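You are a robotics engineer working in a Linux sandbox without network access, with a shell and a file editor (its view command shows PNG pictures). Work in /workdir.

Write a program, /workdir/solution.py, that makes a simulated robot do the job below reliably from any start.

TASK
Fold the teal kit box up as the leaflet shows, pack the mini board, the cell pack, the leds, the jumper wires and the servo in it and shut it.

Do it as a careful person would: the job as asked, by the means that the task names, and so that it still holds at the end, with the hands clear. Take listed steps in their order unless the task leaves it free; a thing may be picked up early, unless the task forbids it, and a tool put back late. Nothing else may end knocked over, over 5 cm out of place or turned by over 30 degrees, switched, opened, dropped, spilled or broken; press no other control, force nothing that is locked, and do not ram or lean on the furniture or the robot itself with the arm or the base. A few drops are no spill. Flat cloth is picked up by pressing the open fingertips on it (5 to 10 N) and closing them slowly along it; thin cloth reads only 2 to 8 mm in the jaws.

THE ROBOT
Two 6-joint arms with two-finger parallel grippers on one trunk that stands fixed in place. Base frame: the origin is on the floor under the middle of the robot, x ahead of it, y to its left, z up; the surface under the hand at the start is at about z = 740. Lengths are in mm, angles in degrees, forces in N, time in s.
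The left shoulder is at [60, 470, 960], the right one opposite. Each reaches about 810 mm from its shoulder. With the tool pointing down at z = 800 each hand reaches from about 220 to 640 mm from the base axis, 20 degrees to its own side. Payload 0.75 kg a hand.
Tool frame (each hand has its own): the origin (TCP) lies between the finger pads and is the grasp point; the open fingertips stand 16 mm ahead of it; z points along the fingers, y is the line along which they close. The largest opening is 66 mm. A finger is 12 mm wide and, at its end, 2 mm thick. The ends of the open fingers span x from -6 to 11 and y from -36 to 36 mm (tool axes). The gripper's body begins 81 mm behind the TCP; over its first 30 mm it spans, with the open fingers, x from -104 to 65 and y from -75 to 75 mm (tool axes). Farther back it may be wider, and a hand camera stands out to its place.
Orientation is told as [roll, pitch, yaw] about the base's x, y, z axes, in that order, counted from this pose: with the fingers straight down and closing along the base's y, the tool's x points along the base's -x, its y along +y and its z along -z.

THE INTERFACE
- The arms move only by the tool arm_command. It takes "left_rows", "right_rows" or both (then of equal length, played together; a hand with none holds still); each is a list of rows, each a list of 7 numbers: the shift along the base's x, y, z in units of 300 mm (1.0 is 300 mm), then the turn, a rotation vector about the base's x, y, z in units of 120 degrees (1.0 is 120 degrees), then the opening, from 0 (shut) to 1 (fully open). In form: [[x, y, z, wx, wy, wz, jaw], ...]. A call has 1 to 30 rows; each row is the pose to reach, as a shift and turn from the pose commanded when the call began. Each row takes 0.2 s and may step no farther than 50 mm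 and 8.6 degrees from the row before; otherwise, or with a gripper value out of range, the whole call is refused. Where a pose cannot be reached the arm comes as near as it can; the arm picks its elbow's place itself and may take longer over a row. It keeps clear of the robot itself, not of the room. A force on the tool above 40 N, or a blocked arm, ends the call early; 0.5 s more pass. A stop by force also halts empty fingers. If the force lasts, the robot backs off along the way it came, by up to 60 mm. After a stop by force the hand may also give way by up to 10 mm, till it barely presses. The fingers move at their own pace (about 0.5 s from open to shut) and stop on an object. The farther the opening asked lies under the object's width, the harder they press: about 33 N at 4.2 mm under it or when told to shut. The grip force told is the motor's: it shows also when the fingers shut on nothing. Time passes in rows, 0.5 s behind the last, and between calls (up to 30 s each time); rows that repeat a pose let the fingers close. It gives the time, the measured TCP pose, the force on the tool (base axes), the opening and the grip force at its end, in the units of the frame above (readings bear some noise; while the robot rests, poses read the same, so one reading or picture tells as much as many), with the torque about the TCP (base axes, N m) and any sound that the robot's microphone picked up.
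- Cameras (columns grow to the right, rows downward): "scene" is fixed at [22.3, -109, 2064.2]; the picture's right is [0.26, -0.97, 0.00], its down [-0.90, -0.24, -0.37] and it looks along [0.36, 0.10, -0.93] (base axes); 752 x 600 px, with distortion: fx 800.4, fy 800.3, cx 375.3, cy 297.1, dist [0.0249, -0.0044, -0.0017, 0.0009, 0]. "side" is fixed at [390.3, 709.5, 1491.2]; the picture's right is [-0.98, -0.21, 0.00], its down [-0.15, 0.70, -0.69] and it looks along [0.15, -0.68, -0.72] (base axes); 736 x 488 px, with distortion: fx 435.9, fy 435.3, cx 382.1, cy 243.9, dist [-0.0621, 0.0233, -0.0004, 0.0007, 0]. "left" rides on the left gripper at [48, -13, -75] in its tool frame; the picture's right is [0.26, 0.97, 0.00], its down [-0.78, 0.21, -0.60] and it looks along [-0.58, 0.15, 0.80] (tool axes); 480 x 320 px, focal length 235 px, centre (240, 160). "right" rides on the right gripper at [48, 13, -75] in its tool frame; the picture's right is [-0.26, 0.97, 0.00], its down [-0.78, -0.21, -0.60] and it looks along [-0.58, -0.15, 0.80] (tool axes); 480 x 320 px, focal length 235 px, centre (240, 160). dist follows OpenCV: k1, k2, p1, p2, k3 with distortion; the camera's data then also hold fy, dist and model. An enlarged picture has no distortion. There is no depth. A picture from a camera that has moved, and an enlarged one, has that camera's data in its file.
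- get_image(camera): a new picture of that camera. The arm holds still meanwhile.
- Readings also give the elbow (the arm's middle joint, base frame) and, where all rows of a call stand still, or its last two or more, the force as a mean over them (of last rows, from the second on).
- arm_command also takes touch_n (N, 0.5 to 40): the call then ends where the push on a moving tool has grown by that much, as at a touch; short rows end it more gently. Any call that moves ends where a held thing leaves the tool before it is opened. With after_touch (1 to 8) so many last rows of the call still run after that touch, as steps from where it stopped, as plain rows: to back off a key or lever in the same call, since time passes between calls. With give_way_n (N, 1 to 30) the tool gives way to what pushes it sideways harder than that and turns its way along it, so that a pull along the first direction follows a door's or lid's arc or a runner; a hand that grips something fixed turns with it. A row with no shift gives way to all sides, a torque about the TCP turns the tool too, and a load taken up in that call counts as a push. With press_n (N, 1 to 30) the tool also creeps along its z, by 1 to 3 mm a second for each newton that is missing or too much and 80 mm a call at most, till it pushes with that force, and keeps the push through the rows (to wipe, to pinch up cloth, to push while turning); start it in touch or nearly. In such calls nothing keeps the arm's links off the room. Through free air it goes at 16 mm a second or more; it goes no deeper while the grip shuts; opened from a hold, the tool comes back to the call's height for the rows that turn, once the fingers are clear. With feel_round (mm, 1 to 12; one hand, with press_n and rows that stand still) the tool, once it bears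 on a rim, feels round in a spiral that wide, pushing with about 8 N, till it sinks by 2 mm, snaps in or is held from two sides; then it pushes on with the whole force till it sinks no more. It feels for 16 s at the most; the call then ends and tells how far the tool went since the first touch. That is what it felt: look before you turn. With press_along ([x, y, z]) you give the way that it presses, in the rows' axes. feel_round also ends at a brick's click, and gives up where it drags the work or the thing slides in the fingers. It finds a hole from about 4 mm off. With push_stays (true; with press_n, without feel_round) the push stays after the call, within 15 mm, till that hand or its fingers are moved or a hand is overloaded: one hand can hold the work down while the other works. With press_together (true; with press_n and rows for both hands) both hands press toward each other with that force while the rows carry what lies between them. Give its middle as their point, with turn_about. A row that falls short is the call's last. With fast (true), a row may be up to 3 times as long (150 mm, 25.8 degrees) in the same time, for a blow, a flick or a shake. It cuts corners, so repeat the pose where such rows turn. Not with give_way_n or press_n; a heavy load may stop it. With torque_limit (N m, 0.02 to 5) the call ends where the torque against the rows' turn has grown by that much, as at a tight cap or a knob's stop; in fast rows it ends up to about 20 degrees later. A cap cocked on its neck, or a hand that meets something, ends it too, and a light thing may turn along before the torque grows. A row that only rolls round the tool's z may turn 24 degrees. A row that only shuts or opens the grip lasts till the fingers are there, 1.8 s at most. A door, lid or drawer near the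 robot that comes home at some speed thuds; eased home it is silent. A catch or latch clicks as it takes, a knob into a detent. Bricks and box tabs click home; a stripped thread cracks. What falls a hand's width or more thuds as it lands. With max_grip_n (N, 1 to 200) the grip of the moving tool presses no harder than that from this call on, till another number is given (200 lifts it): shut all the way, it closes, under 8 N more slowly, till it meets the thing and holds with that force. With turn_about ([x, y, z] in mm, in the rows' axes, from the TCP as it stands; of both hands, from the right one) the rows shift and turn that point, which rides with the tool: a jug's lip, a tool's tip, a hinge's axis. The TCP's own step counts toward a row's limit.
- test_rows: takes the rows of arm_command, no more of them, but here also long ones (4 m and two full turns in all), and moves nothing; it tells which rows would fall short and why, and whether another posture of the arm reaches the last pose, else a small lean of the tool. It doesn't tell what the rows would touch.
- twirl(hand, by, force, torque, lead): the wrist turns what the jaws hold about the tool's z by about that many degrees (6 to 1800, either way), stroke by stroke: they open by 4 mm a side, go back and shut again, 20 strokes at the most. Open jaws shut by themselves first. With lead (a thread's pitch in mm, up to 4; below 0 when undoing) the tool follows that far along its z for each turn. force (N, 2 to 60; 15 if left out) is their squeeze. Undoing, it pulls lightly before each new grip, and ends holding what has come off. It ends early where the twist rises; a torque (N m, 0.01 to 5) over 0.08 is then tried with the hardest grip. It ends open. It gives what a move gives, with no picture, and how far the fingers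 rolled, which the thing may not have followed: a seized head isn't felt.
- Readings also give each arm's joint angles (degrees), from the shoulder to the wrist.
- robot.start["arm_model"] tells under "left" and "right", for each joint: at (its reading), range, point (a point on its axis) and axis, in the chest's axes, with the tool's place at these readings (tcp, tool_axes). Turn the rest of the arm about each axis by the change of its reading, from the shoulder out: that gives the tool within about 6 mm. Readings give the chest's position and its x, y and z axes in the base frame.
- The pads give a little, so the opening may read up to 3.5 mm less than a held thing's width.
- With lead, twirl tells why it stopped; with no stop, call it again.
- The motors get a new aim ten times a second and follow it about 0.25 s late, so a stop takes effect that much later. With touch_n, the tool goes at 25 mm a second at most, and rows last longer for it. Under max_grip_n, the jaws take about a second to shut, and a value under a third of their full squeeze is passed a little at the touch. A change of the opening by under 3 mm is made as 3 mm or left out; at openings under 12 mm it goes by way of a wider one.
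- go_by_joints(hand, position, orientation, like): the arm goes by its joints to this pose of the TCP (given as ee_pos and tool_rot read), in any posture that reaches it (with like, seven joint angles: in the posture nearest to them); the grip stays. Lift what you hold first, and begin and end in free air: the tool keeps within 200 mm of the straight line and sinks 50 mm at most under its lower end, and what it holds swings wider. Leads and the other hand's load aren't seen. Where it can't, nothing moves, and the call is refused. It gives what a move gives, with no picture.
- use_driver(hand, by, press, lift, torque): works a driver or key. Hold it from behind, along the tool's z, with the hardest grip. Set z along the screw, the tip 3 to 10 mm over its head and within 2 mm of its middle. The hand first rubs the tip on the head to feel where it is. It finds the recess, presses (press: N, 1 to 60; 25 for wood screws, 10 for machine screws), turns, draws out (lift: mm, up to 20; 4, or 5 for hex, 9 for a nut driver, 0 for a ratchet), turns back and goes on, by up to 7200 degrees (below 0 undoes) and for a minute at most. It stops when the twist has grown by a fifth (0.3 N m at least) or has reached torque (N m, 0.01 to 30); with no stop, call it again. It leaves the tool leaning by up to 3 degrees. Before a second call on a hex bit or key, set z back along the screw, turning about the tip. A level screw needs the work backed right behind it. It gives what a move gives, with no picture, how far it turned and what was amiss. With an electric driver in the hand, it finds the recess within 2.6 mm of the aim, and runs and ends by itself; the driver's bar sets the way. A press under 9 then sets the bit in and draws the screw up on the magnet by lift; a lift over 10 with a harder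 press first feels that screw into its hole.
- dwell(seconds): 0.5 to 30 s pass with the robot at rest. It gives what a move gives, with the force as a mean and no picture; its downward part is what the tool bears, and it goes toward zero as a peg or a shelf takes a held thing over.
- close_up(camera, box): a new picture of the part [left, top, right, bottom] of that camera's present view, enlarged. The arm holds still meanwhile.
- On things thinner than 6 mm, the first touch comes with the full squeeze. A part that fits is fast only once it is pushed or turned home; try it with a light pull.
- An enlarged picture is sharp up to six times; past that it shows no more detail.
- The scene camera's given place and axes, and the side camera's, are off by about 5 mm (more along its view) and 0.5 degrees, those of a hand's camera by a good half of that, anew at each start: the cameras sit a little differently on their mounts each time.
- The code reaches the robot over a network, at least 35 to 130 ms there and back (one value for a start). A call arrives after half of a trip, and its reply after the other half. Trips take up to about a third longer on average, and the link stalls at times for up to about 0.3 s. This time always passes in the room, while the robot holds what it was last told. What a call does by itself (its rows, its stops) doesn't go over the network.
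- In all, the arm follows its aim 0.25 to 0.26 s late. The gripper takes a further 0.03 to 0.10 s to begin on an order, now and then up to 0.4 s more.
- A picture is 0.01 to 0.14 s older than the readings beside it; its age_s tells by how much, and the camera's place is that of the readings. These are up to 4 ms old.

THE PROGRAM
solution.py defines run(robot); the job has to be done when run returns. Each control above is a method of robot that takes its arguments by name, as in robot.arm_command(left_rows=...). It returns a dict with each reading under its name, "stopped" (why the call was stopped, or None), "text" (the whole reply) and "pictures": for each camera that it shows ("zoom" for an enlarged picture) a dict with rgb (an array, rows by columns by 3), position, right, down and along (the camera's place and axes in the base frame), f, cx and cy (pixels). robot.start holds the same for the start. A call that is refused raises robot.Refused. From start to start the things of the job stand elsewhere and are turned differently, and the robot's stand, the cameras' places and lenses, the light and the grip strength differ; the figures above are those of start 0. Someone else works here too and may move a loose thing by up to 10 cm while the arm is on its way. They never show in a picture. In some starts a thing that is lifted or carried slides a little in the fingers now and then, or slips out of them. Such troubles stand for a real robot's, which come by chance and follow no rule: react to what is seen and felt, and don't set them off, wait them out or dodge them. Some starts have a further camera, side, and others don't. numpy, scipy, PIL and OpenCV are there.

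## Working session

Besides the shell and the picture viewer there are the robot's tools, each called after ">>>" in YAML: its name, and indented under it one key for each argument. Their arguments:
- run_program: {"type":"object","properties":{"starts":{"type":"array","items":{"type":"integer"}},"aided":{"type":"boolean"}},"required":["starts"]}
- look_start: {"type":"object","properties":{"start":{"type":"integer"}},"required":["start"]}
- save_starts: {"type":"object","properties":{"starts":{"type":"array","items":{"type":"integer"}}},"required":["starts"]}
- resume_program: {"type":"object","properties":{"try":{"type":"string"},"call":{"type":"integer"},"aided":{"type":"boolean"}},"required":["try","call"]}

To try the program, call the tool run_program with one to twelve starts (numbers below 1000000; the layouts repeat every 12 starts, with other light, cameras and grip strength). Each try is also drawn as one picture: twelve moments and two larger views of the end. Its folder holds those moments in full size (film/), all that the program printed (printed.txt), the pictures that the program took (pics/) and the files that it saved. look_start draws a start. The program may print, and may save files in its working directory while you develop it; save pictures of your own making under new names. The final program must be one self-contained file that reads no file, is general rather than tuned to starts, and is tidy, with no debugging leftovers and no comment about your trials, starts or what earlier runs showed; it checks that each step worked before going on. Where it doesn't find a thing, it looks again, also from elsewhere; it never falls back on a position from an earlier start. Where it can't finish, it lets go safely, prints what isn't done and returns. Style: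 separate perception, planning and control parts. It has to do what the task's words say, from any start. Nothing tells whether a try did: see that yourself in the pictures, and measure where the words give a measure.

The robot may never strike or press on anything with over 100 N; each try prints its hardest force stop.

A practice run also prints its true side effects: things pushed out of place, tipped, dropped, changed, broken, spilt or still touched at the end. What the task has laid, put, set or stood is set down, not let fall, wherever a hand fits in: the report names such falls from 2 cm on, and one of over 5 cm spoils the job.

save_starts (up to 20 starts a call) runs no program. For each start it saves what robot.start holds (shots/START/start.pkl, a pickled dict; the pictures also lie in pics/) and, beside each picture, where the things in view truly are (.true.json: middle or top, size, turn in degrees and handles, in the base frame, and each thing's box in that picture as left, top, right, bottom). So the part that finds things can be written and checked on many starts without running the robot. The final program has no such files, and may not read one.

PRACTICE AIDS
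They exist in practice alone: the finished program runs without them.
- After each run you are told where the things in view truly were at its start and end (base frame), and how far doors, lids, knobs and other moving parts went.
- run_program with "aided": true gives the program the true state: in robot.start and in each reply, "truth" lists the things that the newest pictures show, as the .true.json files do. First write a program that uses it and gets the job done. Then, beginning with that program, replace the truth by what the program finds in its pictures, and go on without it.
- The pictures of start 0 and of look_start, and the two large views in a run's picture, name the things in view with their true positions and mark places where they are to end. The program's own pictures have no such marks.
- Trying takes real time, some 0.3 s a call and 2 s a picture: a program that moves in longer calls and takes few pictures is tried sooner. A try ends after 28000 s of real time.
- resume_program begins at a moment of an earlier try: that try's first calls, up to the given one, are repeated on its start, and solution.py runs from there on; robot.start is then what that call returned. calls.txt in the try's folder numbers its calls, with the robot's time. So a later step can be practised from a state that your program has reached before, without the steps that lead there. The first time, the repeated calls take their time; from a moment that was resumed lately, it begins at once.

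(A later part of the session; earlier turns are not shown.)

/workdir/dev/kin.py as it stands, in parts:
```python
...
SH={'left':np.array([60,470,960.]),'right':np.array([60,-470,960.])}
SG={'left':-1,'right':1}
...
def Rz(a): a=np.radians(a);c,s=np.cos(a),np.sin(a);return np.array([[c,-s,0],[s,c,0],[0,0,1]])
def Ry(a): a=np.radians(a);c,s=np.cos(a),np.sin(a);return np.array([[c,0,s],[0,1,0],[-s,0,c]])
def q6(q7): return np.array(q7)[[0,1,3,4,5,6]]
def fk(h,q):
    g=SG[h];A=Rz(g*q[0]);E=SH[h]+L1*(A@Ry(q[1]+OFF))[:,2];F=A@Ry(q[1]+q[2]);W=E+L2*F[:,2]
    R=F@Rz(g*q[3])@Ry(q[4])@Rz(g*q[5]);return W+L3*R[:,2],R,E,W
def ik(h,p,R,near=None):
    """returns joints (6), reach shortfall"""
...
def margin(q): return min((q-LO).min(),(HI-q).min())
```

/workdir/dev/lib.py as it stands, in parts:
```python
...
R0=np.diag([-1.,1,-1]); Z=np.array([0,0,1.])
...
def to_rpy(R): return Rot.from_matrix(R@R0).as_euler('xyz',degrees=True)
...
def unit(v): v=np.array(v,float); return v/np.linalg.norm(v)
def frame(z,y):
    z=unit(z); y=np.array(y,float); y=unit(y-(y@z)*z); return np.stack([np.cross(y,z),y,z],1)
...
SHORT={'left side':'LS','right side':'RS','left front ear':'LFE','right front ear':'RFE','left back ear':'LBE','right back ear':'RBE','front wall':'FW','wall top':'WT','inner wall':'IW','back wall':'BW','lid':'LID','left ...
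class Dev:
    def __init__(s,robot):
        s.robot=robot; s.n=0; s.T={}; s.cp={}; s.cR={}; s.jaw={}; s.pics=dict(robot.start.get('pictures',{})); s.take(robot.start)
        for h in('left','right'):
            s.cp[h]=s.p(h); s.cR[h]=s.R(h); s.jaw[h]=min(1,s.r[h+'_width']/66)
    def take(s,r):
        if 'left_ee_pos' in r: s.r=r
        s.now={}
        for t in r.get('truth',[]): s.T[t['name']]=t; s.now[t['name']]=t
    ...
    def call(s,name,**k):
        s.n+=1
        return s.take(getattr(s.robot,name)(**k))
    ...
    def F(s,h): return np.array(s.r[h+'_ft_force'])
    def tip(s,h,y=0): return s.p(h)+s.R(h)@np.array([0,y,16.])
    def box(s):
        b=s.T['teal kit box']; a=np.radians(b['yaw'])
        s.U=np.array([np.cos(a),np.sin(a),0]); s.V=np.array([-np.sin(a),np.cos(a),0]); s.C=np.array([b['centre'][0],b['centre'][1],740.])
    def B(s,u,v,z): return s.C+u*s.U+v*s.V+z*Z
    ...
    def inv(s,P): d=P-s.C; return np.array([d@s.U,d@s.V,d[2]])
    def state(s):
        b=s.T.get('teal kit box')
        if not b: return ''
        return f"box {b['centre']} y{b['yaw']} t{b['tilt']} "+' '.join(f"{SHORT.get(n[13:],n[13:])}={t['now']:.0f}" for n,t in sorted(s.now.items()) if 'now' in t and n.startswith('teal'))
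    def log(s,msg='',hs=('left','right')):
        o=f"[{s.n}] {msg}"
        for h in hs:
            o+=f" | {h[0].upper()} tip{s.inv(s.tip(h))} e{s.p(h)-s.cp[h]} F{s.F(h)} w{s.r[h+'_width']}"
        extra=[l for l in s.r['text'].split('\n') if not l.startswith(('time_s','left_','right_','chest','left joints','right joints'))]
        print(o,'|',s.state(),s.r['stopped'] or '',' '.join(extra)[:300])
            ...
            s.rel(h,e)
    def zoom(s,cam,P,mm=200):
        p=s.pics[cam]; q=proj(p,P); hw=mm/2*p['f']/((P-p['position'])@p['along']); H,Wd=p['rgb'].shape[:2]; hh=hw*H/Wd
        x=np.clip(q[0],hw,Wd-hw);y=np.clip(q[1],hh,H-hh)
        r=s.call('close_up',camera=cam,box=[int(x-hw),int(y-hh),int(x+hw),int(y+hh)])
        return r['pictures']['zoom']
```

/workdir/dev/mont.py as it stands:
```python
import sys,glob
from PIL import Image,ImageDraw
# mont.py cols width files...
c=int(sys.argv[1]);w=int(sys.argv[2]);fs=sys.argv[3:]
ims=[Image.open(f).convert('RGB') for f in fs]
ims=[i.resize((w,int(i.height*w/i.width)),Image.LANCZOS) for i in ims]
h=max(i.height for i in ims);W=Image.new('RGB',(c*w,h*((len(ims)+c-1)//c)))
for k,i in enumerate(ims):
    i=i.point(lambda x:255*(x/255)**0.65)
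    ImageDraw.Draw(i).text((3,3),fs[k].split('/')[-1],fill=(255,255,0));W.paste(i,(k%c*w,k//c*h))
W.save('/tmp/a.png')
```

```bash
cd /workdir; cat > /tmp/an.py <<'E'
import sys; sys.path.insert(0,'/workdir/dev')
from lib import *
import pickle
np.set_printoptions(precision=2)
D=pickle.load(open('runs/006_start1/data.pkl','rb'))['data']
for h in('left','right'):
    S=[e for e in D if e['h']==h]
    qc=np.array([e['qc'] for e in S]);qm=np.array([e['qm'] for e in S]);err=qm-qc;dq=np.diff(qm,axis=0,prepend=qm[:1])
    tag=np.array([e['tag'] for e in S])
    # gravity levers
    lev=[]
    for e in S:
        p,R,E,W=fk(h,e['qm']);a=Rz(SG[h]*e['qm'][0])[:,0]
        lev.append([(E-SH[h])@a,(W-E)@a,(p-W)@a])
    lev=np.array(lev)/300
    for j in range(6):
      for tg in('big','small'):
        m=(np.abs(dq[:,j])>(2 if tg=='big' else .15))&(tag==tg)
        A=np.c_[np.sign(dq[m,j]),np.ones(m.sum())]
        if j in(1,2): A=np.c_[A,lev[m,0]+lev[m,1]+.5*lev[m,2]-1.5 if j==1 else lev[m,1]+.5*lev[m,2]-1]
        c=np.linalg.lstsq(A,err[m,j],rcond=None)[0]
        print(h,j,tg,m.sum(),c,'res',round(np.std(A@c-err[m,j]),2),'| ' ,end='')
      print()
    for e,a,b in list(zip(S,err,dq))[:8]: print(e['tag'],a,b,e['F'])
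E
python3 /tmp/an.py
```

```text
left 0 big 21 [-0.17  0.01] res 0.17 | left 0 small 24 [-0.29 -0.  ] res 0.08 | 
left 1 big 21 [-0.52  0.94  0.79] res 0.47 | left 1 small 17 [-0.63  1.16  0.84] res 0.1 | 
left 2 big 18 [-0.31  0.65  1.6 ] res 0.43 | left 2 small 24 [-0.48  0.27 -1.46] res 0.14 | 
left 3 big 20 [-0.35  0.08] res 0.24 | left 3 small 30 [-0.16  0.06] res 0.16 | 
left 4 big 20 [-0.1  -0.03] res 0.29 | left 4 small 30 [-0.15  0.01] res 0.17 | 
left 5 big 21 [-0.4  -0.15] res 0.29 | left 5 small 30 [-0.34 -0.08] res 0.18 | 
start [-0.34  2.01 -0.    0.1  -0.01  0.16] [0. 0. 0. 0. 0. 0.] [ 5.5 -7.3  1. ]
big [ 0.2   2.12 -0.21  0.15  0.12 -0.62] [ -3.3  -2.9  24.    0.4 -17.6  12.6] [ 4.5 -5.5 -2.2]
small [-0.2   1.82 -0.01  0.35  0.02 -0.42] [ 1.4 -2.1  2.6 -2.8 -3.1  3.2] [ 4.8 -4.9 -1.9]
small [ 0.3   1.22  0.79  0.05  0.02 -0.02] [-0.1  0.   0.   0.7  1.  -0.6] [-3.   2.  -1.7]
small [ 0.3   0.62  0.99  0.05 -0.18  0.28] [-0.6  0.  -0.6  1.   0.8 -0.7] [-4.6  3.7 -0.2]
small [ 0.4   0.42  1.09 -0.15 -0.38  0.28] [-0.5  0.4 -0.7  0.8  0.8 -1. ] [-5.2  3.2  0.9]
small [ 0.2   0.42  1.09 -0.05 -0.28  0.28] [-0.8  0.6 -0.8  1.1  1.1 -1. ] [-5.3  4.4  1. ]
big [ 0.06  0.75  1.28  0.1  -0.24  0.57] [ 13.8  17.8 -44.2  -3.8  25.2 -24.7] [-5.3  8.9 -1. ]
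right 0 big 19 [-0.16 -0.03] res 0.13 | right 0 small 24 [-0.28  0.01] res 0.09 | 
right 1 big 20 [-0.85  0.83  2.66] res 0.42 | right 1 small 12 [-0.74  1.18  0.65] res 0.11 | 
right 2 big 22 [-0.46  0.38 -1.54] res 0.39 | right 2 small 27 [-0.44  0.55  0.54] res 0.21 | 
right 3 big 22 [-0.31 -0.12] res 0.26 | right 3 small 30 [-0.21 -0.06] res 0.16 | 
right 4 big 16 [-0.08 -0.03] res 0.27 | right 4 small 30 [-0.12  0.06] res 0.23 | 
right 5 big 22 [-0.16  0.06] res 0.22 | right 5 small 30 [-0.29 -0.07] res 0.19 | 
start [-0.04  0.41  1.1   0.2  -0.11 -0.44] [0. 0. 0. 0. 0. 0.] [-4.2 -6.3 -0.7]
big [ 0.26  0.29  0.4  -0.3  -0.35  0.38] [ -11.    -2.7   41.5   66.5  -32.7 -142.5] [-1.9 -0.9  1.8]
small [ 0.26  1.69  0.9  -0.   -0.05 -0.32] [-1.8 -0.4 -1.9 -2.7 -2.7  2.3] [-0.1  0.3 -4. ]
small [-0.24  1.09  0.1  -0.4  -0.35  0.38] [ 0.1  0.   0.   0.6  0.7 -0.3] [ 3.4  2.4 -0.6]
small [-0.14  0.49 -0.1  -0.4  -0.25  0.08] [ 0.7  0.   0.6  1.   1.1 -1.3] [0.5 0.2 2.3]
small [-0.24  0.39  0.1  -0.2  -0.45 -0.12] [ 0.5  0.5  1.   1.2  0.8 -1.2] [ 0.  -0.2  1.7]
small [-0.34  0.49 -0.1  -0.3  -0.25  0.18] [ 0.5  0.7  0.6  0.9  1.2 -0.7] [1.  0.2 2.2]
big [-0.04  0.34  1.02  0.23 -0.27 -0.37] [  7.3  -0.8  -7.  -28.4  -4.4 170.7] [-3.6 -4.9  1.3]
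```

```bash
cd /workdir; cat >> dev/kin.py <<'E'
def jac(h,q,ahead=0.):
    """6x6, mm/rad and rad/rad, at the point `ahead` mm beyond the TCP"""
    g=SG[h];p,R,E,W=fk(h,q);p=p+ahead*R[:,2];A=Rz(g*q[0]);F=A@Ry(q[1]+q[2])
    ax=[g*A[:,2],A[:,1],A[:,1],g*F[:,2],(F@Rz(g*q[3]))[:,1],g*R[:,2]];pt=[SH[h],SH[h],E,W,W,W]
    return np.array([np.r_[np.cross(a,p-o),a] for a,o in zip(ax,pt)]).T
def levers(h,q):
    p,R,E,W=fk(h,q);a=Rz(SG[h]*q[0])[:,0]
    return np.array([(E-SH[h])@a,(W-E)@a,(p-W)@a])/300
E
cat > /tmp/an.py <<'E'
import sys; sys.path.insert(0,'/workdir/dev')
from lib import *
import pickle
np.set_printoptions(precision=2)
D=pickle.load(open('runs/006_start1/data.pkl','rb'))['data']
for h in('left','right'):
    S=[e for e in D if e['h']==h];A=[];b=[]
    for e in S:
        J=jac(h,e['qm']);J[:3]/=1000;M=-np.linalg.inv(J.T)[:3];dq=np.radians(e['qc']-e['qm']);l=levers(h,e['qm'])
        A.append(np.c_[M*dq,M[:,1]*l[0],M[:,1]*l[1],M[:,1]*l[2],M[:,2]*l[1],M[:,2]*l[2]]);b.append(e['F'])
    A=np.vstack(A);b=np.concatenate(b);c=np.linalg.lstsq(A,b,rcond=None)[0]
    print(h,'K',c[:6],'sag2',np.degrees(c[6:9]/c[1]),'sag3',np.degrees(c[9:]/c[2]),np.std(A@c-b))
E
python3 /tmp/an.py
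```

```text
left K [ 22.29  79.65  68.08 -25.65 -83.98   2.94] sag2 [0.92 0.43 0.32] sag3 [0.32 0.73] 1.239262524109037
right K [ 23.36  77.3   55.81   1.96 -29.68   5.15] sag2 [1.12 0.21 0.68] sag3 [0.29 1.09] 1.086198631816766
```

```bash
cd /workdir
python3 - <<'E'
s=open('/workdir/dev/lib.py').read()
a=s.index("    def log(");b=s.index("    def zoom(")
new='''    def out(s,*a):
        with open('log.txt','a') as f: print(*a,file=f)
    def log(s,msg='',hs=('left','right'),parts=None):
        o=f"[{s.n}] {msg}"
        for h in hs:
            o+=f" | {h[0].upper()} {s.inv(s.tip(h))} e{s.inv(s.tip(h))-s.inv(s.want[h][0])} F{s.inv(s.F(h)+s.C)}"+(f" w{s.r[h+'_width']}" if s.jaw[h]<.3 and s.r[h+'_width']>.5 else '')
        extra=[l for l in s.r['text'].split('\\n') if not l.startswith(('time_s','left_','right_','chest','left joints','right joints'))]
        s.out(o,'|',s.state(),' '.join(extra)[:160])
    def sag(s,h,q):
        l=levers(h,q); return np.array([0,l@[1.0,.3,.5],l@[0,.3,.9],0,0,0])
    def home(s,h,P,R=R0):
        p=np.array(P,float)-16*R[:,2]; q=ik(h,p,R)[0]
        s.call('go_by_joints',hand=h,position=list(map(float,p)),orientation=list(map(float,to_rpy(R))),like=list(map(float,np.insert(q,2,0))))
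        s.cp[h]=p; s.cR[h]=R; s.q[h]=s.qm(h); s.fr[h]=np.clip((q+s.sag(h,q)-s.q[h])/DELTA,-1,1); s.want[h]=(s.tip(h),s.R(h),s.jaw[h],np.zeros(3))
    def qm(s,h): return q6(s.r[h+'_joint angles'])
    def move(s,left=None,right=None,v=120,w=28,hold=0,**k):
        """way points: (tip, R, jaw, push vector mm)"""
        W={h:(x if isinstance(x,list) else [x]) for h,x in(('left',left),('right',right)) if x is not None}
        N=max(len(x) for x in W.values()); rows={h:[] for h in W}
        cur={h:s.want[h] for h in W}; Q={h:s.q[h] for h in W}; FR={h:s.fr[h] for h in W}
        for i in range(N):
            nxt={};n=1
            for h in W:
                t=tuple(W[h][min(i,len(W[h])-1)])+(None,)*3
                nxt[h]=tuple(c if x is None else (np.array(x,float) if j!=2 else x) for j,(x,c) in enumerate(zip(t[:4],cur[h])))
                ang=np.degrees(Rot.from_matrix(nxt[h][1]@cur[h][1].T).magnitude())
                n=max(n,int(np.ceil(np.linalg.norm(nxt[h][0]-cur[h][0])/(v*.2)-1e-6)),int(np.ceil(ang/(w*.2)-1e-6)),int(np.ceil(np.linalg.norm(nxt[h][3]-cur[h][3])/5)))
            for h in W:
                rv=Rot.from_matrix(nxt[h][1]@cur[h][1].T).as_rotvec()
                for j in range(1,n+1):
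                    f=j/n; R=Rot.from_rotvec(rv*f).as_matrix()@cur[h][1]
                    P,jw,push=[cur[h][m]+(nxt[h][m]-cur[h][m])*f for m in(0,2,3)]
                    q,sh=ik(h,P-16*R[:,2],R,Q[h])
                    if sh>-1 or margin(q)<1: raise RuntimeError(f'unreachable {h} {s.inv(P)} {to_rpy(R)} q{q} short {sh:.0f}')
                    FR[h]=np.clip(FR[h]+(q-Q[h])/.1,-1,1); Q[h]=q
                    J=jac(h,q,16)[:3]/1000
                    pc,Rc,_,_=fk(h,q-s.sag(h,q)+DELTA*FR[h]+np.degrees(J.T@push/KJ))
                    rows[h].append((pc,Rc,jw,q,FR[h],(P,R,jw,push)))
            cur=nxt
        for h in W: rows[h]+=rows[h][-1:]*hold
        n=len(next(iter(rows.values())))
        for a in range(0,n,30):
            arg={}
            for h in W:
                arg[h+'_rows']=[list(map(float,np.r_[(x[0]-s.cp[h])/300,Rot.from_matrix(x[1]@s.cR[h].T).as_rotvec(degrees=True)/120,np.clip(x[2],0,1)])) for x in rows[h][a:a+30]]
            r=s.call('arm_command',**arg,**k)
            for h in W:
                s.cp[h],s.cR[h],s.jaw[h],s.q[h],s.fr[h],s.want[h]=rows[h][a:a+30][-1]
                s.rec.append(dict(h=h,qc=ik(h,s.cp[h],s.cR[h],s.q[h])[0],qd=s.q[h],qm=s.qm(h),fr=s.fr[h],F=s.F(h),M=np.array(r[h+'_torque']),push=s.want[h][3]))
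                if r['stopped']: s.cp[h]=s.p(h); s.cR[h]=s.R(h); s.q[h]=s.qm(h); s.want[h]=(s.tip(h),s.R(h),s.jaw[h],np.zeros(3))
            if r['stopped']: s.out('STOPPED',r['stopped']); break
        return r
    def rel(s,h,d,jaw=None,push=None,**k): return s.move(**{h:(s.want[h][0]+np.array(d,float),None,jaw,push)},**k)
    def touch(s,h,depth,push=4):
        """goes down by depth, settles want on the contact"""
        s.rel(h,[0,0,-depth],v=25); s.want[h]=(np.r_[s.want[h][0][:2],s.tip(h)[2]],)+s.want[h][1:]
        s.q[h]=ik(h,s.want[h][0]-16*s.want[h][1][:,2],s.want[h][1],s.q[h])[0]
        s.rel(h,[0,0,0],push=[0,0,-push]); return s.tip(h)[2]-740
    def save(s):
        import pickle; pickle.dump(s.rec,open('rec.pkl','wb'))
'''
s=s[:a]+new+s[b:]
s=s.replace("s.robot=robot;","s.robot=robot; s.q={}; s.fr={}; s.want={}; s.rec=[];")
s=s.replace("class Dev:","DELTA=np.array([.29,.68,.47,.2,.15,.3]); KJ=np.array([43,200,150,10,30,10.])\nclass Dev:")
s=s.replace("""' '.join(f"{SHORT.get(n[13:],n[13:])}={t['now']:.0f}" for n,t in sorted(s.now.items()) if 'now' in t and n.startswith('teal'))""","""' '.join(f"{SHORT.get(n[13:],n[13:])}={t['now']:.0f}" for n,t in sorted(s.now.items()) if 'now' in t and n.startswith('teal') and abs(t['now'])>.5)""")
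s=s.replace("""f"box {b['centre']} y{b['yaw']} t{b['tilt']} \"""","""f"box {b['centre'][0]:.0f},{b['centre'][1]:.0f},{b['centre'][2]:.0f} y{b['yaw']:.0f} t{b['tilt']:.0f} \"""")
open('/workdir/dev/lib.py','w').write(s)
E
cat > solution.py <<'E'
import sys; sys.path.insert(0,'/workdir/dev')
from lib import *
def run(robot):
    d=Dev(robot); d.box()
    L=['left'];Rr=['right']
    RL=frame([0.2,-0.5,-1],[0,1,0])
    d.home('left',d.B(0,30,200),RL); d.home('right',[350,-300,950])
    d.move(left=(d.B(0,30,20),RL,0)); d.log('down',L)
    d.touch('left',20,12); d.log('hold',L); d.box()
    for name,tilt,jaw,side in [('vert',10,.5,-1),('scoop30',30,.5,-1),('scoop50',50,.5,-1),('shut30',30,0,-1)]:
        t=np.radians(tilt); RR=frame([0,np.sin(t),-np.cos(t)],[0,1,0])
        off=RR@np.array([0,side*33*jaw,0])
        d.move(right=[(d.B(0,-215,80)-off,RR,jaw,[0,0,0]),(d.B(0,-215,20)-off,RR,jaw)]); d.log(name,Rr)
        d.touch('right',22,3); d.log('touch',Rr)
        for i in range(4):
            d.rel('right',[0,6,0],v=20); d.log('push',Rr)
        d.zoom('scene',d.tip('right'),160)
        for i in range(4):
            d.rel('right',[0,1,4],push=[0,0,0],v=20); d.log('lift',Rr)
        d.zoom('scene',d.tip('right'),160)
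        d.rel('right',[0,-30,20]); d.log('off',Rr);d.box()
    d.save()
E
```

```text
(no output)
```

>>> run_program:
  starts: [1]
  aided: true

```text
start 1: the program ran to its end; ended at 63 s after 61 calls; force stops 0; side effects: kit box is still touched; picture: runs/007_start1/film.png
truly, at the start (base frame, mm): teal kit box middle [393.0, 57.0, 741.0], turned 0.0 degrees; mini board middle [374.0, -249.0, 748.0], turned 89.0 degrees; teal kit box inside top [393.0, 58.0, 743.0], turned 0.0 degrees; cell pack middle [541.0, -192.0, 748.0], turned -86.0 degrees; leds middle [306.0, -263.0, 748.0], turned -120.0 degrees; jumper wires middle [489.0, -269.0, 748.0], turned -23.0 degrees; servo middle [565.0, -290.0, 749.0], turned 101.0 degrees; teal kit box left front ear middle [271.0, -50.0, 741.0], turned to -0.0 degrees (shut 90.0, open 0.0); teal kit box left side middle [272.0, 58.0, 741.0], turned to 0.0 degrees (shut 90.0, open 0.0); teal kit box front wall middle [392.0, -54.0, 741.0], turned to -0.0 degrees (shut 90.0, open 0.0); teal kit box wall top middle [392.0, -87.0, 741.0], turned to -0.0 degrees (shut 90.0, open 0.0); teal kit box inner wall middle [391.0, -118.0, 741.0], turned to -0.0 degrees (shut 90.0, open 0.0); teal kit box left back ear middle [273.0, 165.0, 741.0], turned to 0.0 degrees (shut 90.0, open 0.0); teal kit box back wall middle [394.0, 167.0, 741.0], turned to -0.0 degrees (shut 90.0, open 0.0); teal kit box right front ear middle [512.0, -52.0, 741.0], turned to -0.0 degrees (shut 90.0, open 0.0); teal kit box right side middle [513.0, 56.0, 741.0], turned to -0.0 degrees (shut 90.0, open 0.0)
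truly, at the end (base frame, mm): teal kit box middle [398.0, 57.0, 741.0], turned 1.0 degrees; mini board middle [377.0, -248.0, 748.0], turned 88.0 degrees; teal kit box inside top [397.0, 59.0, 743.0], turned 1.0 degrees; cell pack middle [541.0, -192.0, 748.0], turned -86.0 degrees; leds middle [306.0, -263.0, 748.0], turned -120.0 degrees; jumper wires middle [489.0, -269.0, 748.0], turned -23.0 degrees; servo middle [565.0, -290.0, 749.0], turned 101.0 degrees; teal kit box inner wall middle [400.0, -118.0, 743.0], turned to 0.8 degrees (shut 90.0, open 0.0); teal kit box back wall middle [396.0, 168.0, 741.0], turned to 0.1 degrees (shut 90.0, open 0.0); teal kit box wall top middle [399.0, -86.0, 742.0], turned to 0.7 degrees (shut 90.0, open 0.0); teal kit box front wall middle [399.0, -54.0, 742.0], turned to 0.1 degrees (shut 90.0, open 0.0); teal kit box left side middle [277.0, 56.0, 742.0], turned to 0.1 degrees (shut 90.0, open 0.0); teal kit box right side middle [518.0, 58.0, 742.0], turned to 0.1 degrees (shut 90.0, open 0.0); teal kit box left back ear middle [276.0, 163.0, 742.0], turned to 0.1 degrees (shut 90.0, open 0.0); teal kit box right back ear middle [517.0, 166.0, 742.0], turned to 0.0 degrees (shut 90.0, open 0.0); teal kit box left front ear middle [278.0, -52.0, 742.0], turned to -0.0 degrees (shut 90.0, open 0.0)
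truly, parts that move: teal kit box left front ear turns from 90 (shut) to 0 (open) degrees: -0 at the start, -0 to -0 on the way, -0 at the end; teal kit box left side turns from 90 (shut) to 0 (open) degrees: 0 at the start, 0 to 0.1 on the way, 0.1 at the end; teal kit box front wall turns from 90 (shut) to 0 (open) degrees: -0 at the start, -0 to 3.2 on the way, 0.1 at the end; teal kit box wall top turns from 90 (shut) to 0 (open) degrees: -0 at the start, -0 to 2.2 on the way, 0.7 at the end; teal kit box inner wall turns from 90 (shut) to 0 (open) degrees: -0 at the start, -0 to 1.8 on the way, 0.8 at the end; teal kit box left back ear turns from 90 (shut) to 0 (open) degrees: 0 at the start, 0 to 0.1 on the way, 0.1 at the end; teal kit box back wall turns from 90 (shut) to 0 (open) degrees: -0 at the start, -0 to 0.1 on the way, 0.1 at the end; teal kit box right front ear turns from 90 (shut) to 0 (open) degrees: -0 at the start, -0 to -0 on the way, -0 at the end
```

```bash
cd /workdir; R=$(ls -d runs/* | tail -1); sed 's/  */ /g' $R/log.txt; python3 dev/mont.py 4 400 $R/pics/*zoom.png
```

```text
[3] down | L [ 0.5 30.2 20.9] e[0.5 0.2 0.9] F[ 1.1 -1.7 2.8] | box 393,57,741 y0 t0 
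[5] hold | L [ 3.3 28.3 7.1] e[ 3.3 -1.7 -0.3] F[ 1.8 -3. 15.5] | box 397,53,741 y0 t0 
[6] vert | R [ -3.3 -198.7 21.7] e[-3.3 0. -1.1] F[0. 0. 2.2] | box 397,53,741 y0 t0 
[8] touch | R [ -3.5 -198.4 4.9] e[-3.5 0.4 -0.2] F[-1.7 -1.5 12.1] | box 396,53,741 y0 t0 
[9] push | R [ -3.6 -197.9 4.9] e[-3.6 -5.2 -0.2] F[-7.8 -8.1 12.9] | box 396,53,741 y0 t0 
[10] push | R [ -3.1 -196.9 4.9] e[ -3.1 -10.1 -0.3] F[-10.5 -11.7 17.2] | box 396,53,741 y0 t0 
[11] push | R [ -0.8 -192.2 4.7] e[ -0.8 -11.4 -0.5] F[ -8.7 -11.2 14.5] | box 396,53,741 y0 t0 
[12] push | R [ 1.3 -187.2 4.7] e[ 1.3 -12.4 -0.5] F[ -8. -12. 15.1] | box 396,54,741 y0 t0 
[14] lift | R [ 2.1 -184.3 6. ] e[ 2.1 -10.5 -3.2] F[-0.6 -4.5 -2.7] | box 396,54,741 y0 t0 FW=1 
[15] lift | R [ 2.6 -184. 6.5] e[ 2.6 -11.2 -6.7] F[ 0.8 -5.6 -4.7] | box 397,54,741 y0 t0 FW=1 
[16] lift | R [ 2.3 -184.2 10.3] e[ 2.3 -12.4 -6.9] F[ 0.6 -5.4 -3.9] | box 397,54,741 y0 t0 FW=2 
[17] lift | R [ 2.5 -183.6 13.9] e[ 2.5 -12.8 -7.3] F[ 0.6 -5.1 -4.2] | box 397,54,741 y0 t0 FW=3 IW=1 WT=1 
[19] off | R [ -0.8 -202.5 36.3] e[-0.8 -1.8 -4.8] F[ 4.6 4.7 -2.9] | box 397,54,741 y0 t0 IW=1 WT=1 
[20] scoop30 | R [ 0.3 -203.2 26.2] e[ 0.3 -2.5 -2. ] F[0.7 0.8 1.6] | box 397,54,741 y0 t0 IW=1 WT=1 
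[22] touch | R [ 1. -202.6 13. ] e[ 1. -1.9 -0.2] F[-3.6 -1.8 12.3] | box 396,54,741 y0 t0 IW=1 WT=1 
[23] push | R [ 0.8 -201.7 12.9] e[ 0.8 -7. -0.3] F[ -8.1 -10.9 16.6] | box 396,54,741 y0 t0 IW=1 WT=1 
[24] push | R [ 3.3 -198.5 13. ] e[ 3.3 -9.8 -0.2] F[ -9.1 -12.3 15.3] | box 396,54,741 y0 t0 IW=1 WT=1 
[25] push | R [ 5.6 -194.1 13. ] e[ 5.6 -11.4 -0.2] F[ -7. -12. 14.6] | box 396,54,741 y0 t0 IW=1 WT=1 
[26] push | R [ 6.9 -190.1 13.2] e[ 6.9 -13.4 0. ] F[ -5.8 -12.6 13. ] | box 396,54,741 y0 t0 IW=1 WT=1 
[28] lift | R [ 7.3 -189.2 14.1] e[ 7.3 -13.5 -3.1] F[ 2.4 -6.1 -4.2] | box 396,54,741 y0 t0 IW=1 WT=1 
[29] lift | R [ 7.2 -189.1 16. ] e[ 7.2 -14.4 -5.2] F[ 0.5 -7.7 -4.3] | box 396,54,741 y0 t0 FW=1 IW=1 WT=1 
[30] lift | R [ 7.2 -188.3 19. ] e[ 7.2 -14.6 -6.2] F[ 0.2 -7.9 -4.4] | box 396,54,741 y0 t0 FW=2 IW=1 WT=1 
[31] lift | R [ 7. -187.9 22. ] e[ 7. -15.2 -7.2] F[ 0.4 -9.1 -4.8] | box 396,54,741 y0 t0 FW=3 IW=2 WT=2 
[33] off | R [ -0.7 -203.5 47.2] e[-0.7 -0.8 -2. ] F[ 4. 2.4 -3.3] | box 396,55,741 y0 t0 IW=1 WT=1 
[34] scoop50 | R [ 1.1 -205.1 32.1] e[ 1.1 -0.7 -0.6] F[-3. -1.6 3.2] | box 396,55,741 y0 t0 IW=1 WT=1 
[36] touch | R [ 4.9 -203. 17.5] e[ 4.9 1.4 -0.7] F[0.1 1.8 8.1] | box 396,55,741 y0 t0 IW=1 WT=1 
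[37] push | R [ 4.7 -202.9 17.2] e[ 4.7 -4.5 -1. ] F[-3.6 -4.9 12.5] | box 396,55,741 y0 t0 IW=1 WT=1 
[38] push | R [ 5. -202.6 17.3] e[ 5. -10.2 -0.9] F[ -8. -12.5 17.1] | box 396,55,741 y0 t0 IW=1 WT=1 
[39] push | R [ 7.4 -199.6 17.5] e[ 7.4 -13.2 -0.8] F[ -7.1 -13.1 17.3] | box 396,55,741 y0 t0 IW=1 WT=1 
[40] push | R [ 9.6 -197.5 17.5] e[ 9.6 -17.1 -0.7] F[ -7.7 -16.4 17.5] | box 397,55,741 y0 t0 IW=1 
[42] lift | R [ 10.3 -196.6 18.2] e[ 10.3 -17.2 -4. ] F[ -0.6 -10.6 -1. ] | box 397,55,741 y0 t0 IW=1 
[43] lift | R [ 10.7 -196.8 18.9] e[ 10.7 -18.4 -7.4] F[ 0.8 -8.4 -5.7] | box 397,56,741 y0 t0 IW=1 
[44] lift | R [ 10.8 -196.3 21.3] e[ 10.8 -18.9 -8.9] F[ 1.8 -10.5 -4.3] | box 397,56,741 y0 t0 FW=1 IW=1 
[45] lift | R [ 11.5 -195.6 26.1] e[ 11.5 -19.2 -8.2] F[ 3.1 -9.9 -4.3] | box 397,56,741 y0 t0 FW=2 IW=2 WT=2 
[47] off | R [ -0.4 -207.2 51.8] e[-0.4 -0.8 -2.5] F[ 3.9 2.4 -4.6] | box 397,56,741 y0 t0 IW=1 WT=1 
[48] shut30 | R [ -2.9 -215.4 18.1] e[-2.9 -0.4 -1.9] F[-1.7 -0.2 2.3] | box 397,56,741 y0 t0 IW=1 WT=1 
[50] touch | R [ -0.3 -213.3 4.6] e[-0.3 1.7 -0.1] F[-4.5 -2.8 12.3] | box 397,56,741 y0 t0 IW=1 WT=1 
[51] push | R [ -0.4 -213. 4.6] e[-0.4 -4. -0. ] F[-10. -8.8 16.6] | box 397,56,741 y0 t0 IW=1 WT=1 
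[52] push | R [ 1.5 -210.8 4.7] e[ 1.5 -7.8 0.1] F[-11.1 -13.8 18.5] | box 397,56,741 y0 t0 IW=1 WT=1 
[53] push | R [ 3.6 -208.1 4.7] e[ 3.6 -11.1 0.1] F[ -8.9 -12.5 16.1] | box 397,56,741 y0 t0 IW=1 WT=1 
[54] push | R [ 4.9 -205.5 4.7] e[ 4.9 -14.5 0. ] F[-10.4 -16.6 17.9] | box 397,56,741 y0 t0 IW=1 WT=1 
[56] lift | R [ 5.4 -205.1 5.6] e[ 5.4 -15.1 -3. ] F[ -3.4 -11. -1.4] | box 397,56,741 y0 t0 FW=1 IW=1 WT=1 
[57] lift | R [ 5.8 -205. 6.5] e[ 5.8 -16. -6.1] F[-2. -9.3 -3.3] | box 397,57,741 y1 t0 FW=1 IW=1 WT=1 
[58] lift | R [ 5.6 -204.6 9.3] e[ 5.6 -16.6 -7.3] F[-1.6 -8.7 -3.9] | box 397,57,741 y1 t0 FW=2 IW=1 WT=1 
[59] lift | R [ 6. -204.3 11.9] e[ 6. -17.3 -8.8] F[-1.9 -9.7 -4.2] | box 397,57,741 y1 t0 FW=3 IW=2 WT=2 
[61] off | R [ -0.1 -216.4 38.7] e[-0.1 0.6 -1.9] F[ 4.4 2.8 -3.9] | box 398,57,741 y1 t0 IW=1 WT=1 
```

```bash
cd /workdir
cat > /tmp/an.py <<'E'
import sys; sys.path.insert(0,'/workdir/dev')
from lib import *
import pickle,cv2
def ray(p,x,y):
    K=np.array([[p['f'],0,p['cx']],[0,p.get('fy',p['f']),p['cy']],[0,0,1]])
    n=cv2.undistortPoints(np.array([[[x,y]]],float),K,np.array(p.get('dist',[0]*5),float))[0,0]
    return p['along']+n[0]*p['right']+n[1]*p['down']
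def hit(p,x,y,z): r=ray(p,x,y); return p['position']+r*(z-p['position'][2])/r[2]
S=[pickle.load(open(f'shots/{i}/start.pkl','rb'))['pictures']['scene'] for i in range(12)]
for z in (740,780,830,860):
    print(z,[hit(S[i],x,y,z)[:2] for i,x,y in [(8,376,487),(0,300,492),(5,560,320),(7,500,320),(4,376,430)]])
print('table corner near right',[ (i,hit(S[i],x,y,740)[:2]) for i,x,y in [(0,584,488),(1,523,492),(2,585,400),(3,618,261),(4,509,414),(5,400,97),(6,563,384),(7,344,113),(8,590,446),(9,549,305),(10,686,457),(11,638,322)]])
print('leaflet foot',[ (i,hit(S[i],a,b,740)[:2],hit(S[i],c,d,740)[:2]) for i,a,b,c,d in [(0,237,138,433,229),(1,230,126,433,203),(2,171,208,389,167),(3,183,244,387,116),(4,198,155,385,196),(5,341,462,294,257),(6,252,107,475,129),(7,375,505,245,340),(8,228,153,476,150),(9,217,244,382,120),(10,189,171,474,174),(11,147,272,376,199)]])
# leaflet top corners from two cameras, start 0
s=pickle.load(open('shots/0/start.pkl','rb'))['pictures']
def tri(a,b):
    A=np.zeros((3,3));B=np.zeros(3)
    for p,x,y in(a,b):
        r=unit(ray(p,x,y));M=np.eye(3)-np.outer(r,r);A+=M;B+=M@p['position']
    return np.linalg.solve(A,B)
print(tri((s['scene'],485,82),(s['side'],262,117)),tri((s['scene'],237,138),(s['side'],222,359)))
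E
python3 /tmp/an.py; python3 dev/mont.py 2 736 shots/{1,4,7,2}/pics/000_side.png
```

```text
740 [array([166.2,  -0.7]), array([176.1,  58.8]), array([161.9, 173.3]), array([254.7, 155.3]), array([162.2, -79.3])]
780 [array([170.8,  -0.4]), array([171.5,  53.7]), array([178.6, 175.9]), array([263.9, 151.4]), array([163.1, -79. ])]
830 [array([176.5,  -0.1]), array([165.6,  47.4]), array([199.5, 179.2]), array([275.4, 146.4]), array([164.2, -78.7])]
860 [array([179.9,   0. ]), array([162.2,  43.6]), array([212. , 181.1]), array([282.3, 143.5]), array([164.9, -78.6])]
table corner near right [(0, array([ 302. , -384.7])), (1, array([ 187.1, -390.2])), (2, array([ 196.4, -395.8])), (3, array([ 200.2, -475.8])), (4, array([ 247.7, -329.3])), (5, array([ 243.2, -430.4])), (6, array([ 260.3, -444.2])), (7, array([ 204. , -400.2])), (8, array([ 243.7, -333.1])), (9, array([ 254., -448.])), (10, array([ 196.2, -377.8])), (11, array([ 302.4, -346.3]))]
leaflet foot [(0, array([788.5, 373.2]), array([695.8, -38.9])), (1, array([595.6, 368.8]), array([607.7, -49.8])), (2, array([672.3, 285.9]), array([ 694.4, -132.6])), (3, array([671. ,  92.9]), array([ 645.6, -325.3])), (4, array([656.3, 429.8]), array([649.1,   5.4])), (5, array([673.5, 249. ]), array([ 605.2, -168.9])), (6, array([753.3, 161.8]), array([ 733.1, -266.3])), (7, array([693.6, 262.5]), array([ 680.3, -161.6])), (8, array([701.8, 273.6]), array([ 725.6, -145.7])), (9, array([645. ,  48.5]), array([ 742.4, -354.9])), (10, array([664. , 287.9]), array([ 627.3, -134.1])), (11, array([729.4, 362.4]), array([689.7, -48.4]))]
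[ 831.8  -72.2 1004. ] [781.  371.  744.8]
```

View /tmp/a.png

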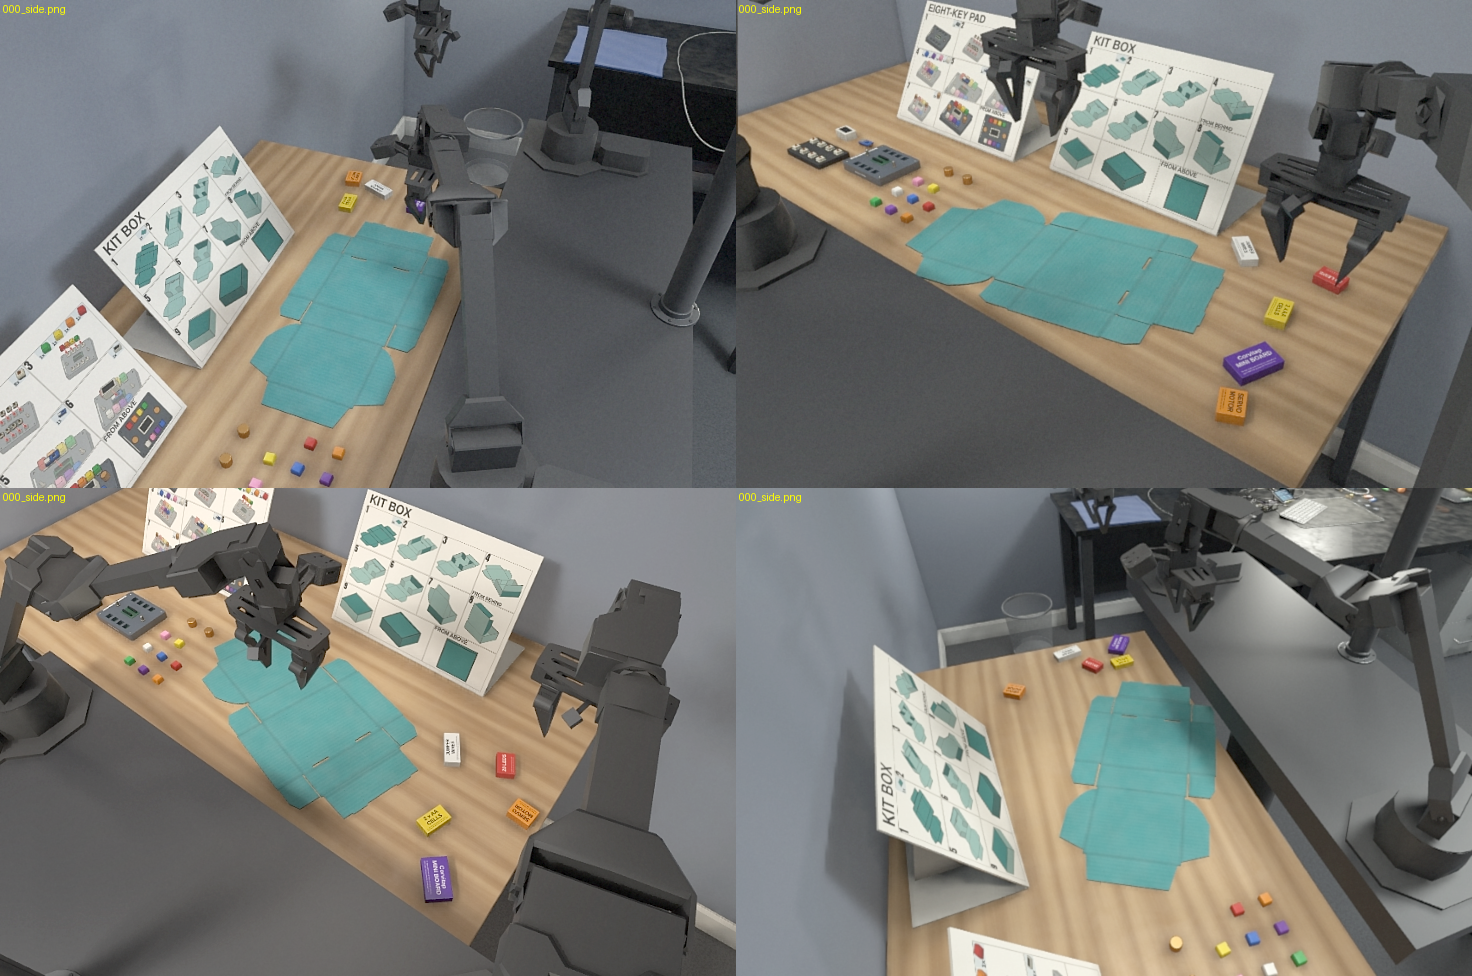

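```bash
cd /workdir
cat > solution.py <<'E'
import sys; sys.path.insert(0,'/workdir/dev')
from lib import *
def run(robot):
    d=Dev(robot); d.box()
    L=['left'];Rr=['right']
    RL=frame([0.0,-0.8,-1],[1,0,0])
    d.home('left',d.B(20,30,200),RL); d.home('right',[350,-300,950])
    d.move(left=(d.B(20,30,20),RL,0.6)); d.log('down',L)
    d.touch('left',20,15); d.log('hold',L); d.box()
    RR=frame([.35,.5,-1],[1,0,0])
    d.move(right=[(d.B(-120,-60,150),RR,0),(d.B(-160,-10,20),RR,0)]); d.log('',Rr)
    d.touch('right',22,0); d.log('touch',Rr)
    d.rel('right',d.D(22,0,0),v=20); d.log('push',Rr)
    t=d.tip('right'); H=t+d.D(58,0,0)
    pt=lambda a,r:H+d.D(-r*np.cos(np.radians(a)),0,r*np.sin(np.radians(a)))
    rad=lambda a:d.D(np.cos(np.radians(a)),0,-np.sin(np.radians(a)))
    d.want['right']=(t,RR,0,5*rad(0))
    for a in range(5,55,5):
        d.move(right=(pt(a,58),None,None,5*rad(a)),v=30); d.log(f'arc{a}',Rr)
    d.zoom('scene',d.tip('right'),200)
    d.move(right=(pt(50,80),None,None,[0,0,0])); d.log('free',Rr)
    d.call('dwell',seconds=5); d.log('5s',Rr)
    d.move(right=[(pt(15,80),),(pt(10,50),)]); d.log('under',Rr)
    for A in (50,70,90,110,130,150):
        d.move(right=[(pt(a,45),) for a in range(A-40,A+1,10)],v=60); d.log(f'to{A}',Rr)
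        d.move(right=[(pt(a,45),) for a in range(A,A-51,-10)],v=60); d.log(f'back',Rr)
    d.zoom('scene',d.tip('right'),200)
    d.rel('right',d.D(-30,0,20)); d.log('free',Rr)
    for i in range(3): d.call('dwell',seconds=20); d.log('20s',Rr)
    d.save()
E
```

```text
(no output)
```

>>> run_program:
  starts: [1]
  aided: true

```text
start 1: the program crashed; ended at 8 s after 5 calls; force stops 0; side effects: kit box is still touched; picture: runs/008_start1/film.png
truly, at the start (base frame, mm): teal kit box middle [393.0, 57.0, 741.0], turned 0.0 degrees; mini board middle [374.0, -249.0, 748.0], turned 89.0 degrees; teal kit box inside top [393.0, 58.0, 743.0], turned 0.0 degrees; cell pack middle [541.0, -192.0, 748.0], turned -86.0 degrees; leds middle [306.0, -263.0, 748.0], turned -120.0 degrees; jumper wires middle [489.0, -269.0, 748.0], turned -23.0 degrees; servo middle [565.0, -290.0, 749.0], turned 101.0 degrees; teal kit box left front ear middle [271.0, -50.0, 741.0], turned to -0.0 degrees (shut 90.0, open 0.0); teal kit box left side middle [272.0, 58.0, 741.0], turned to 0.0 degrees (shut 90.0, open 0.0); teal kit box front wall middle [392.0, -54.0, 741.0], turned to -0.0 degrees (shut 90.0, open 0.0); teal kit box wall top middle [392.0, -87.0, 741.0], turned to -0.0 degrees (shut 90.0, open 0.0); teal kit box inner wall middle [391.0, -118.0, 741.0], turned to -0.0 degrees (shut 90.0, open 0.0); teal kit box left back ear middle [273.0, 165.0, 741.0], turned to 0.0 degrees (shut 90.0, open 0.0); teal kit box back wall middle [394.0, 167.0, 741.0], turned to -0.0 degrees (shut 90.0, open 0.0); teal kit box right front ear middle [512.0, -52.0, 741.0], turned to -0.0 degrees (shut 90.0, open 0.0); teal kit box right side middle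 [513.0, 56.0, 741.0], turned to -0.0 degrees (shut 90.0, open 0.0)
truly, at the end (base frame, mm): teal kit box middle [396.0, 54.0, 741.0], turned 0.0 degrees; mini board middle [374.0, -249.0, 748.0], turned 89.0 degrees; teal kit box inside top [396.0, 55.0, 743.0], turned 0.0 degrees; cell pack middle [541.0, -192.0, 748.0], turned -86.0 degrees; leds middle [306.0, -263.0, 748.0], turned -120.0 degrees; jumper wires middle [489.0, -269.0, 748.0], turned -23.0 degrees; servo middle [565.0, -290.0, 749.0], turned 101.0 degrees; teal kit box back wall middle [397.0, 165.0, 741.0], turned to 0.1 degrees (shut 90.0, open 0.0); teal kit box right side middle [517.0, 53.0, 742.0], turned to 0.1 degrees (shut 90.0, open 0.0); teal kit box right back ear middle [517.0, 161.0, 742.0], turned to 0.2 degrees (shut 90.0, open 0.0); teal kit box left side middle [275.0, 54.0, 742.0], turned to 0.1 degrees (shut 90.0, open 0.0); teal kit box front wall middle [396.0, -57.0, 742.0], turned to 0.2 degrees (shut 90.0, open 0.0); teal kit box left back ear middle [276.0, 162.0, 742.0], turned to 0.2 degrees (shut 90.0, open 0.0); teal kit box lid middle [397.0, 270.0, 741.0], turned to -0.0 degrees (shut 90.0, open 0.0); teal kit box right front ear middle [516.0, -55.0, 742.0], turned to 0.0 degrees (shut 90.0, open 0.0); teal kit box wall top middle [395.0, -89.0, 742.0], turned to 0.0 degrees (shut 90.0, open 0.0)
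truly, parts that move: teal kit box left front ear turns from 90 (shut) to 0 (open) degrees: -0 at the start, -0 to -0 on the way, -0 at the end; teal kit box left side turns from 90 (shut) to 0 (open) degrees: 0 at the start, 0 to 0.1 on the way, 0.1 at the end; teal kit box front wall turns from 90 (shut) to 0 (open) degrees: -0 at the start, -0 to 0.2 on the way, 0.2 at the end; teal kit box wall top turns from 90 (shut) to 0 (open) degrees: -0 at the start, -0 to -0 on the way, 0 at the end; teal kit box inner wall turns from 90 (shut) to 0 (open) degrees: -0 at the start, -0 to -0 on the way, -0 at the end; teal kit box left back ear turns from 90 (shut) to 0 (open) degrees: 0 at the start, 0 to 0.2 on the way, 0.2 at the end; teal kit box back wall turns from 90 (shut) to 0 (open) degrees: -0 at the start, -0 to 0.1 on the way, 0.1 at the end; teal kit box right front ear turns from 90 (shut) to 0 (open) degrees: -0 at the start, -0 to -0 on the way, 0 at the end
Traceback (most recent call last):
  File "solution.py", line 11, in run
    d.move(right=[(d.B(-120,-60,150),RR,0),(d.B(-160,-10,20),RR,0)]); d.log('',Rr)
    ~~~~~~^^^^^^^^^^^^^^^^^^^^^^^^^^^^^^^^^^^^^^^^^^^^^^^^^^^^^^^^^^
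  File "/workdir/dev/lib.py", line 78, in move
    if sh>-1 or margin(q)<1: raise RuntimeError(f'unreachable {h} {s.inv(P)} {to_rpy(R)} q{q} short {sh:.0f}')
                             ^^^^^^^^^^^^^^^^^^^^^^^^^^^^^^^^^^^^^^^^^^^^^^^^^^^^^^^^^^^^^^^^^^^^^^^^^^^^^^^^^
RuntimeError: unreachable right [-125.7  -52.9  131.4] [ 17.4  26.6 -90. ] q[ 69.   19.5 104.3 -16.4  26.5 175.8] short -189
```

```bash
cd /workdir; R=$(ls -d runs/* | tail -1); sed 's/  */ /g' $R/log.txt; python3 dev/mont.py 2 600 $R/pics/*zoom.png
```

```text
[3] down | L [20.4 31.1 20.6] e[0.4 1.1 0.6] F[-1.5 0.2 2.5] | box 393,57,741 y0 t0 
[5] hold | L [23.1 27.6 11.7] e[ 3.1 -2.4 -0. ] F[ 4.4 -8.8 21.5] | box 396,54,741 y0 t0 Traceback (most recent call last):
  File "/workdir/dev/mont.py", line 5, in <module>
    ims=[Image.open(f).convert('RGB') for f in fs]
         ~~~~~~~~~~^^^
    fp = builtins.open(filename, "rb")
FileNotFoundError: [Errno 2] No such file or directory: 'runs/008_start1/pics/*zoom.png'
```

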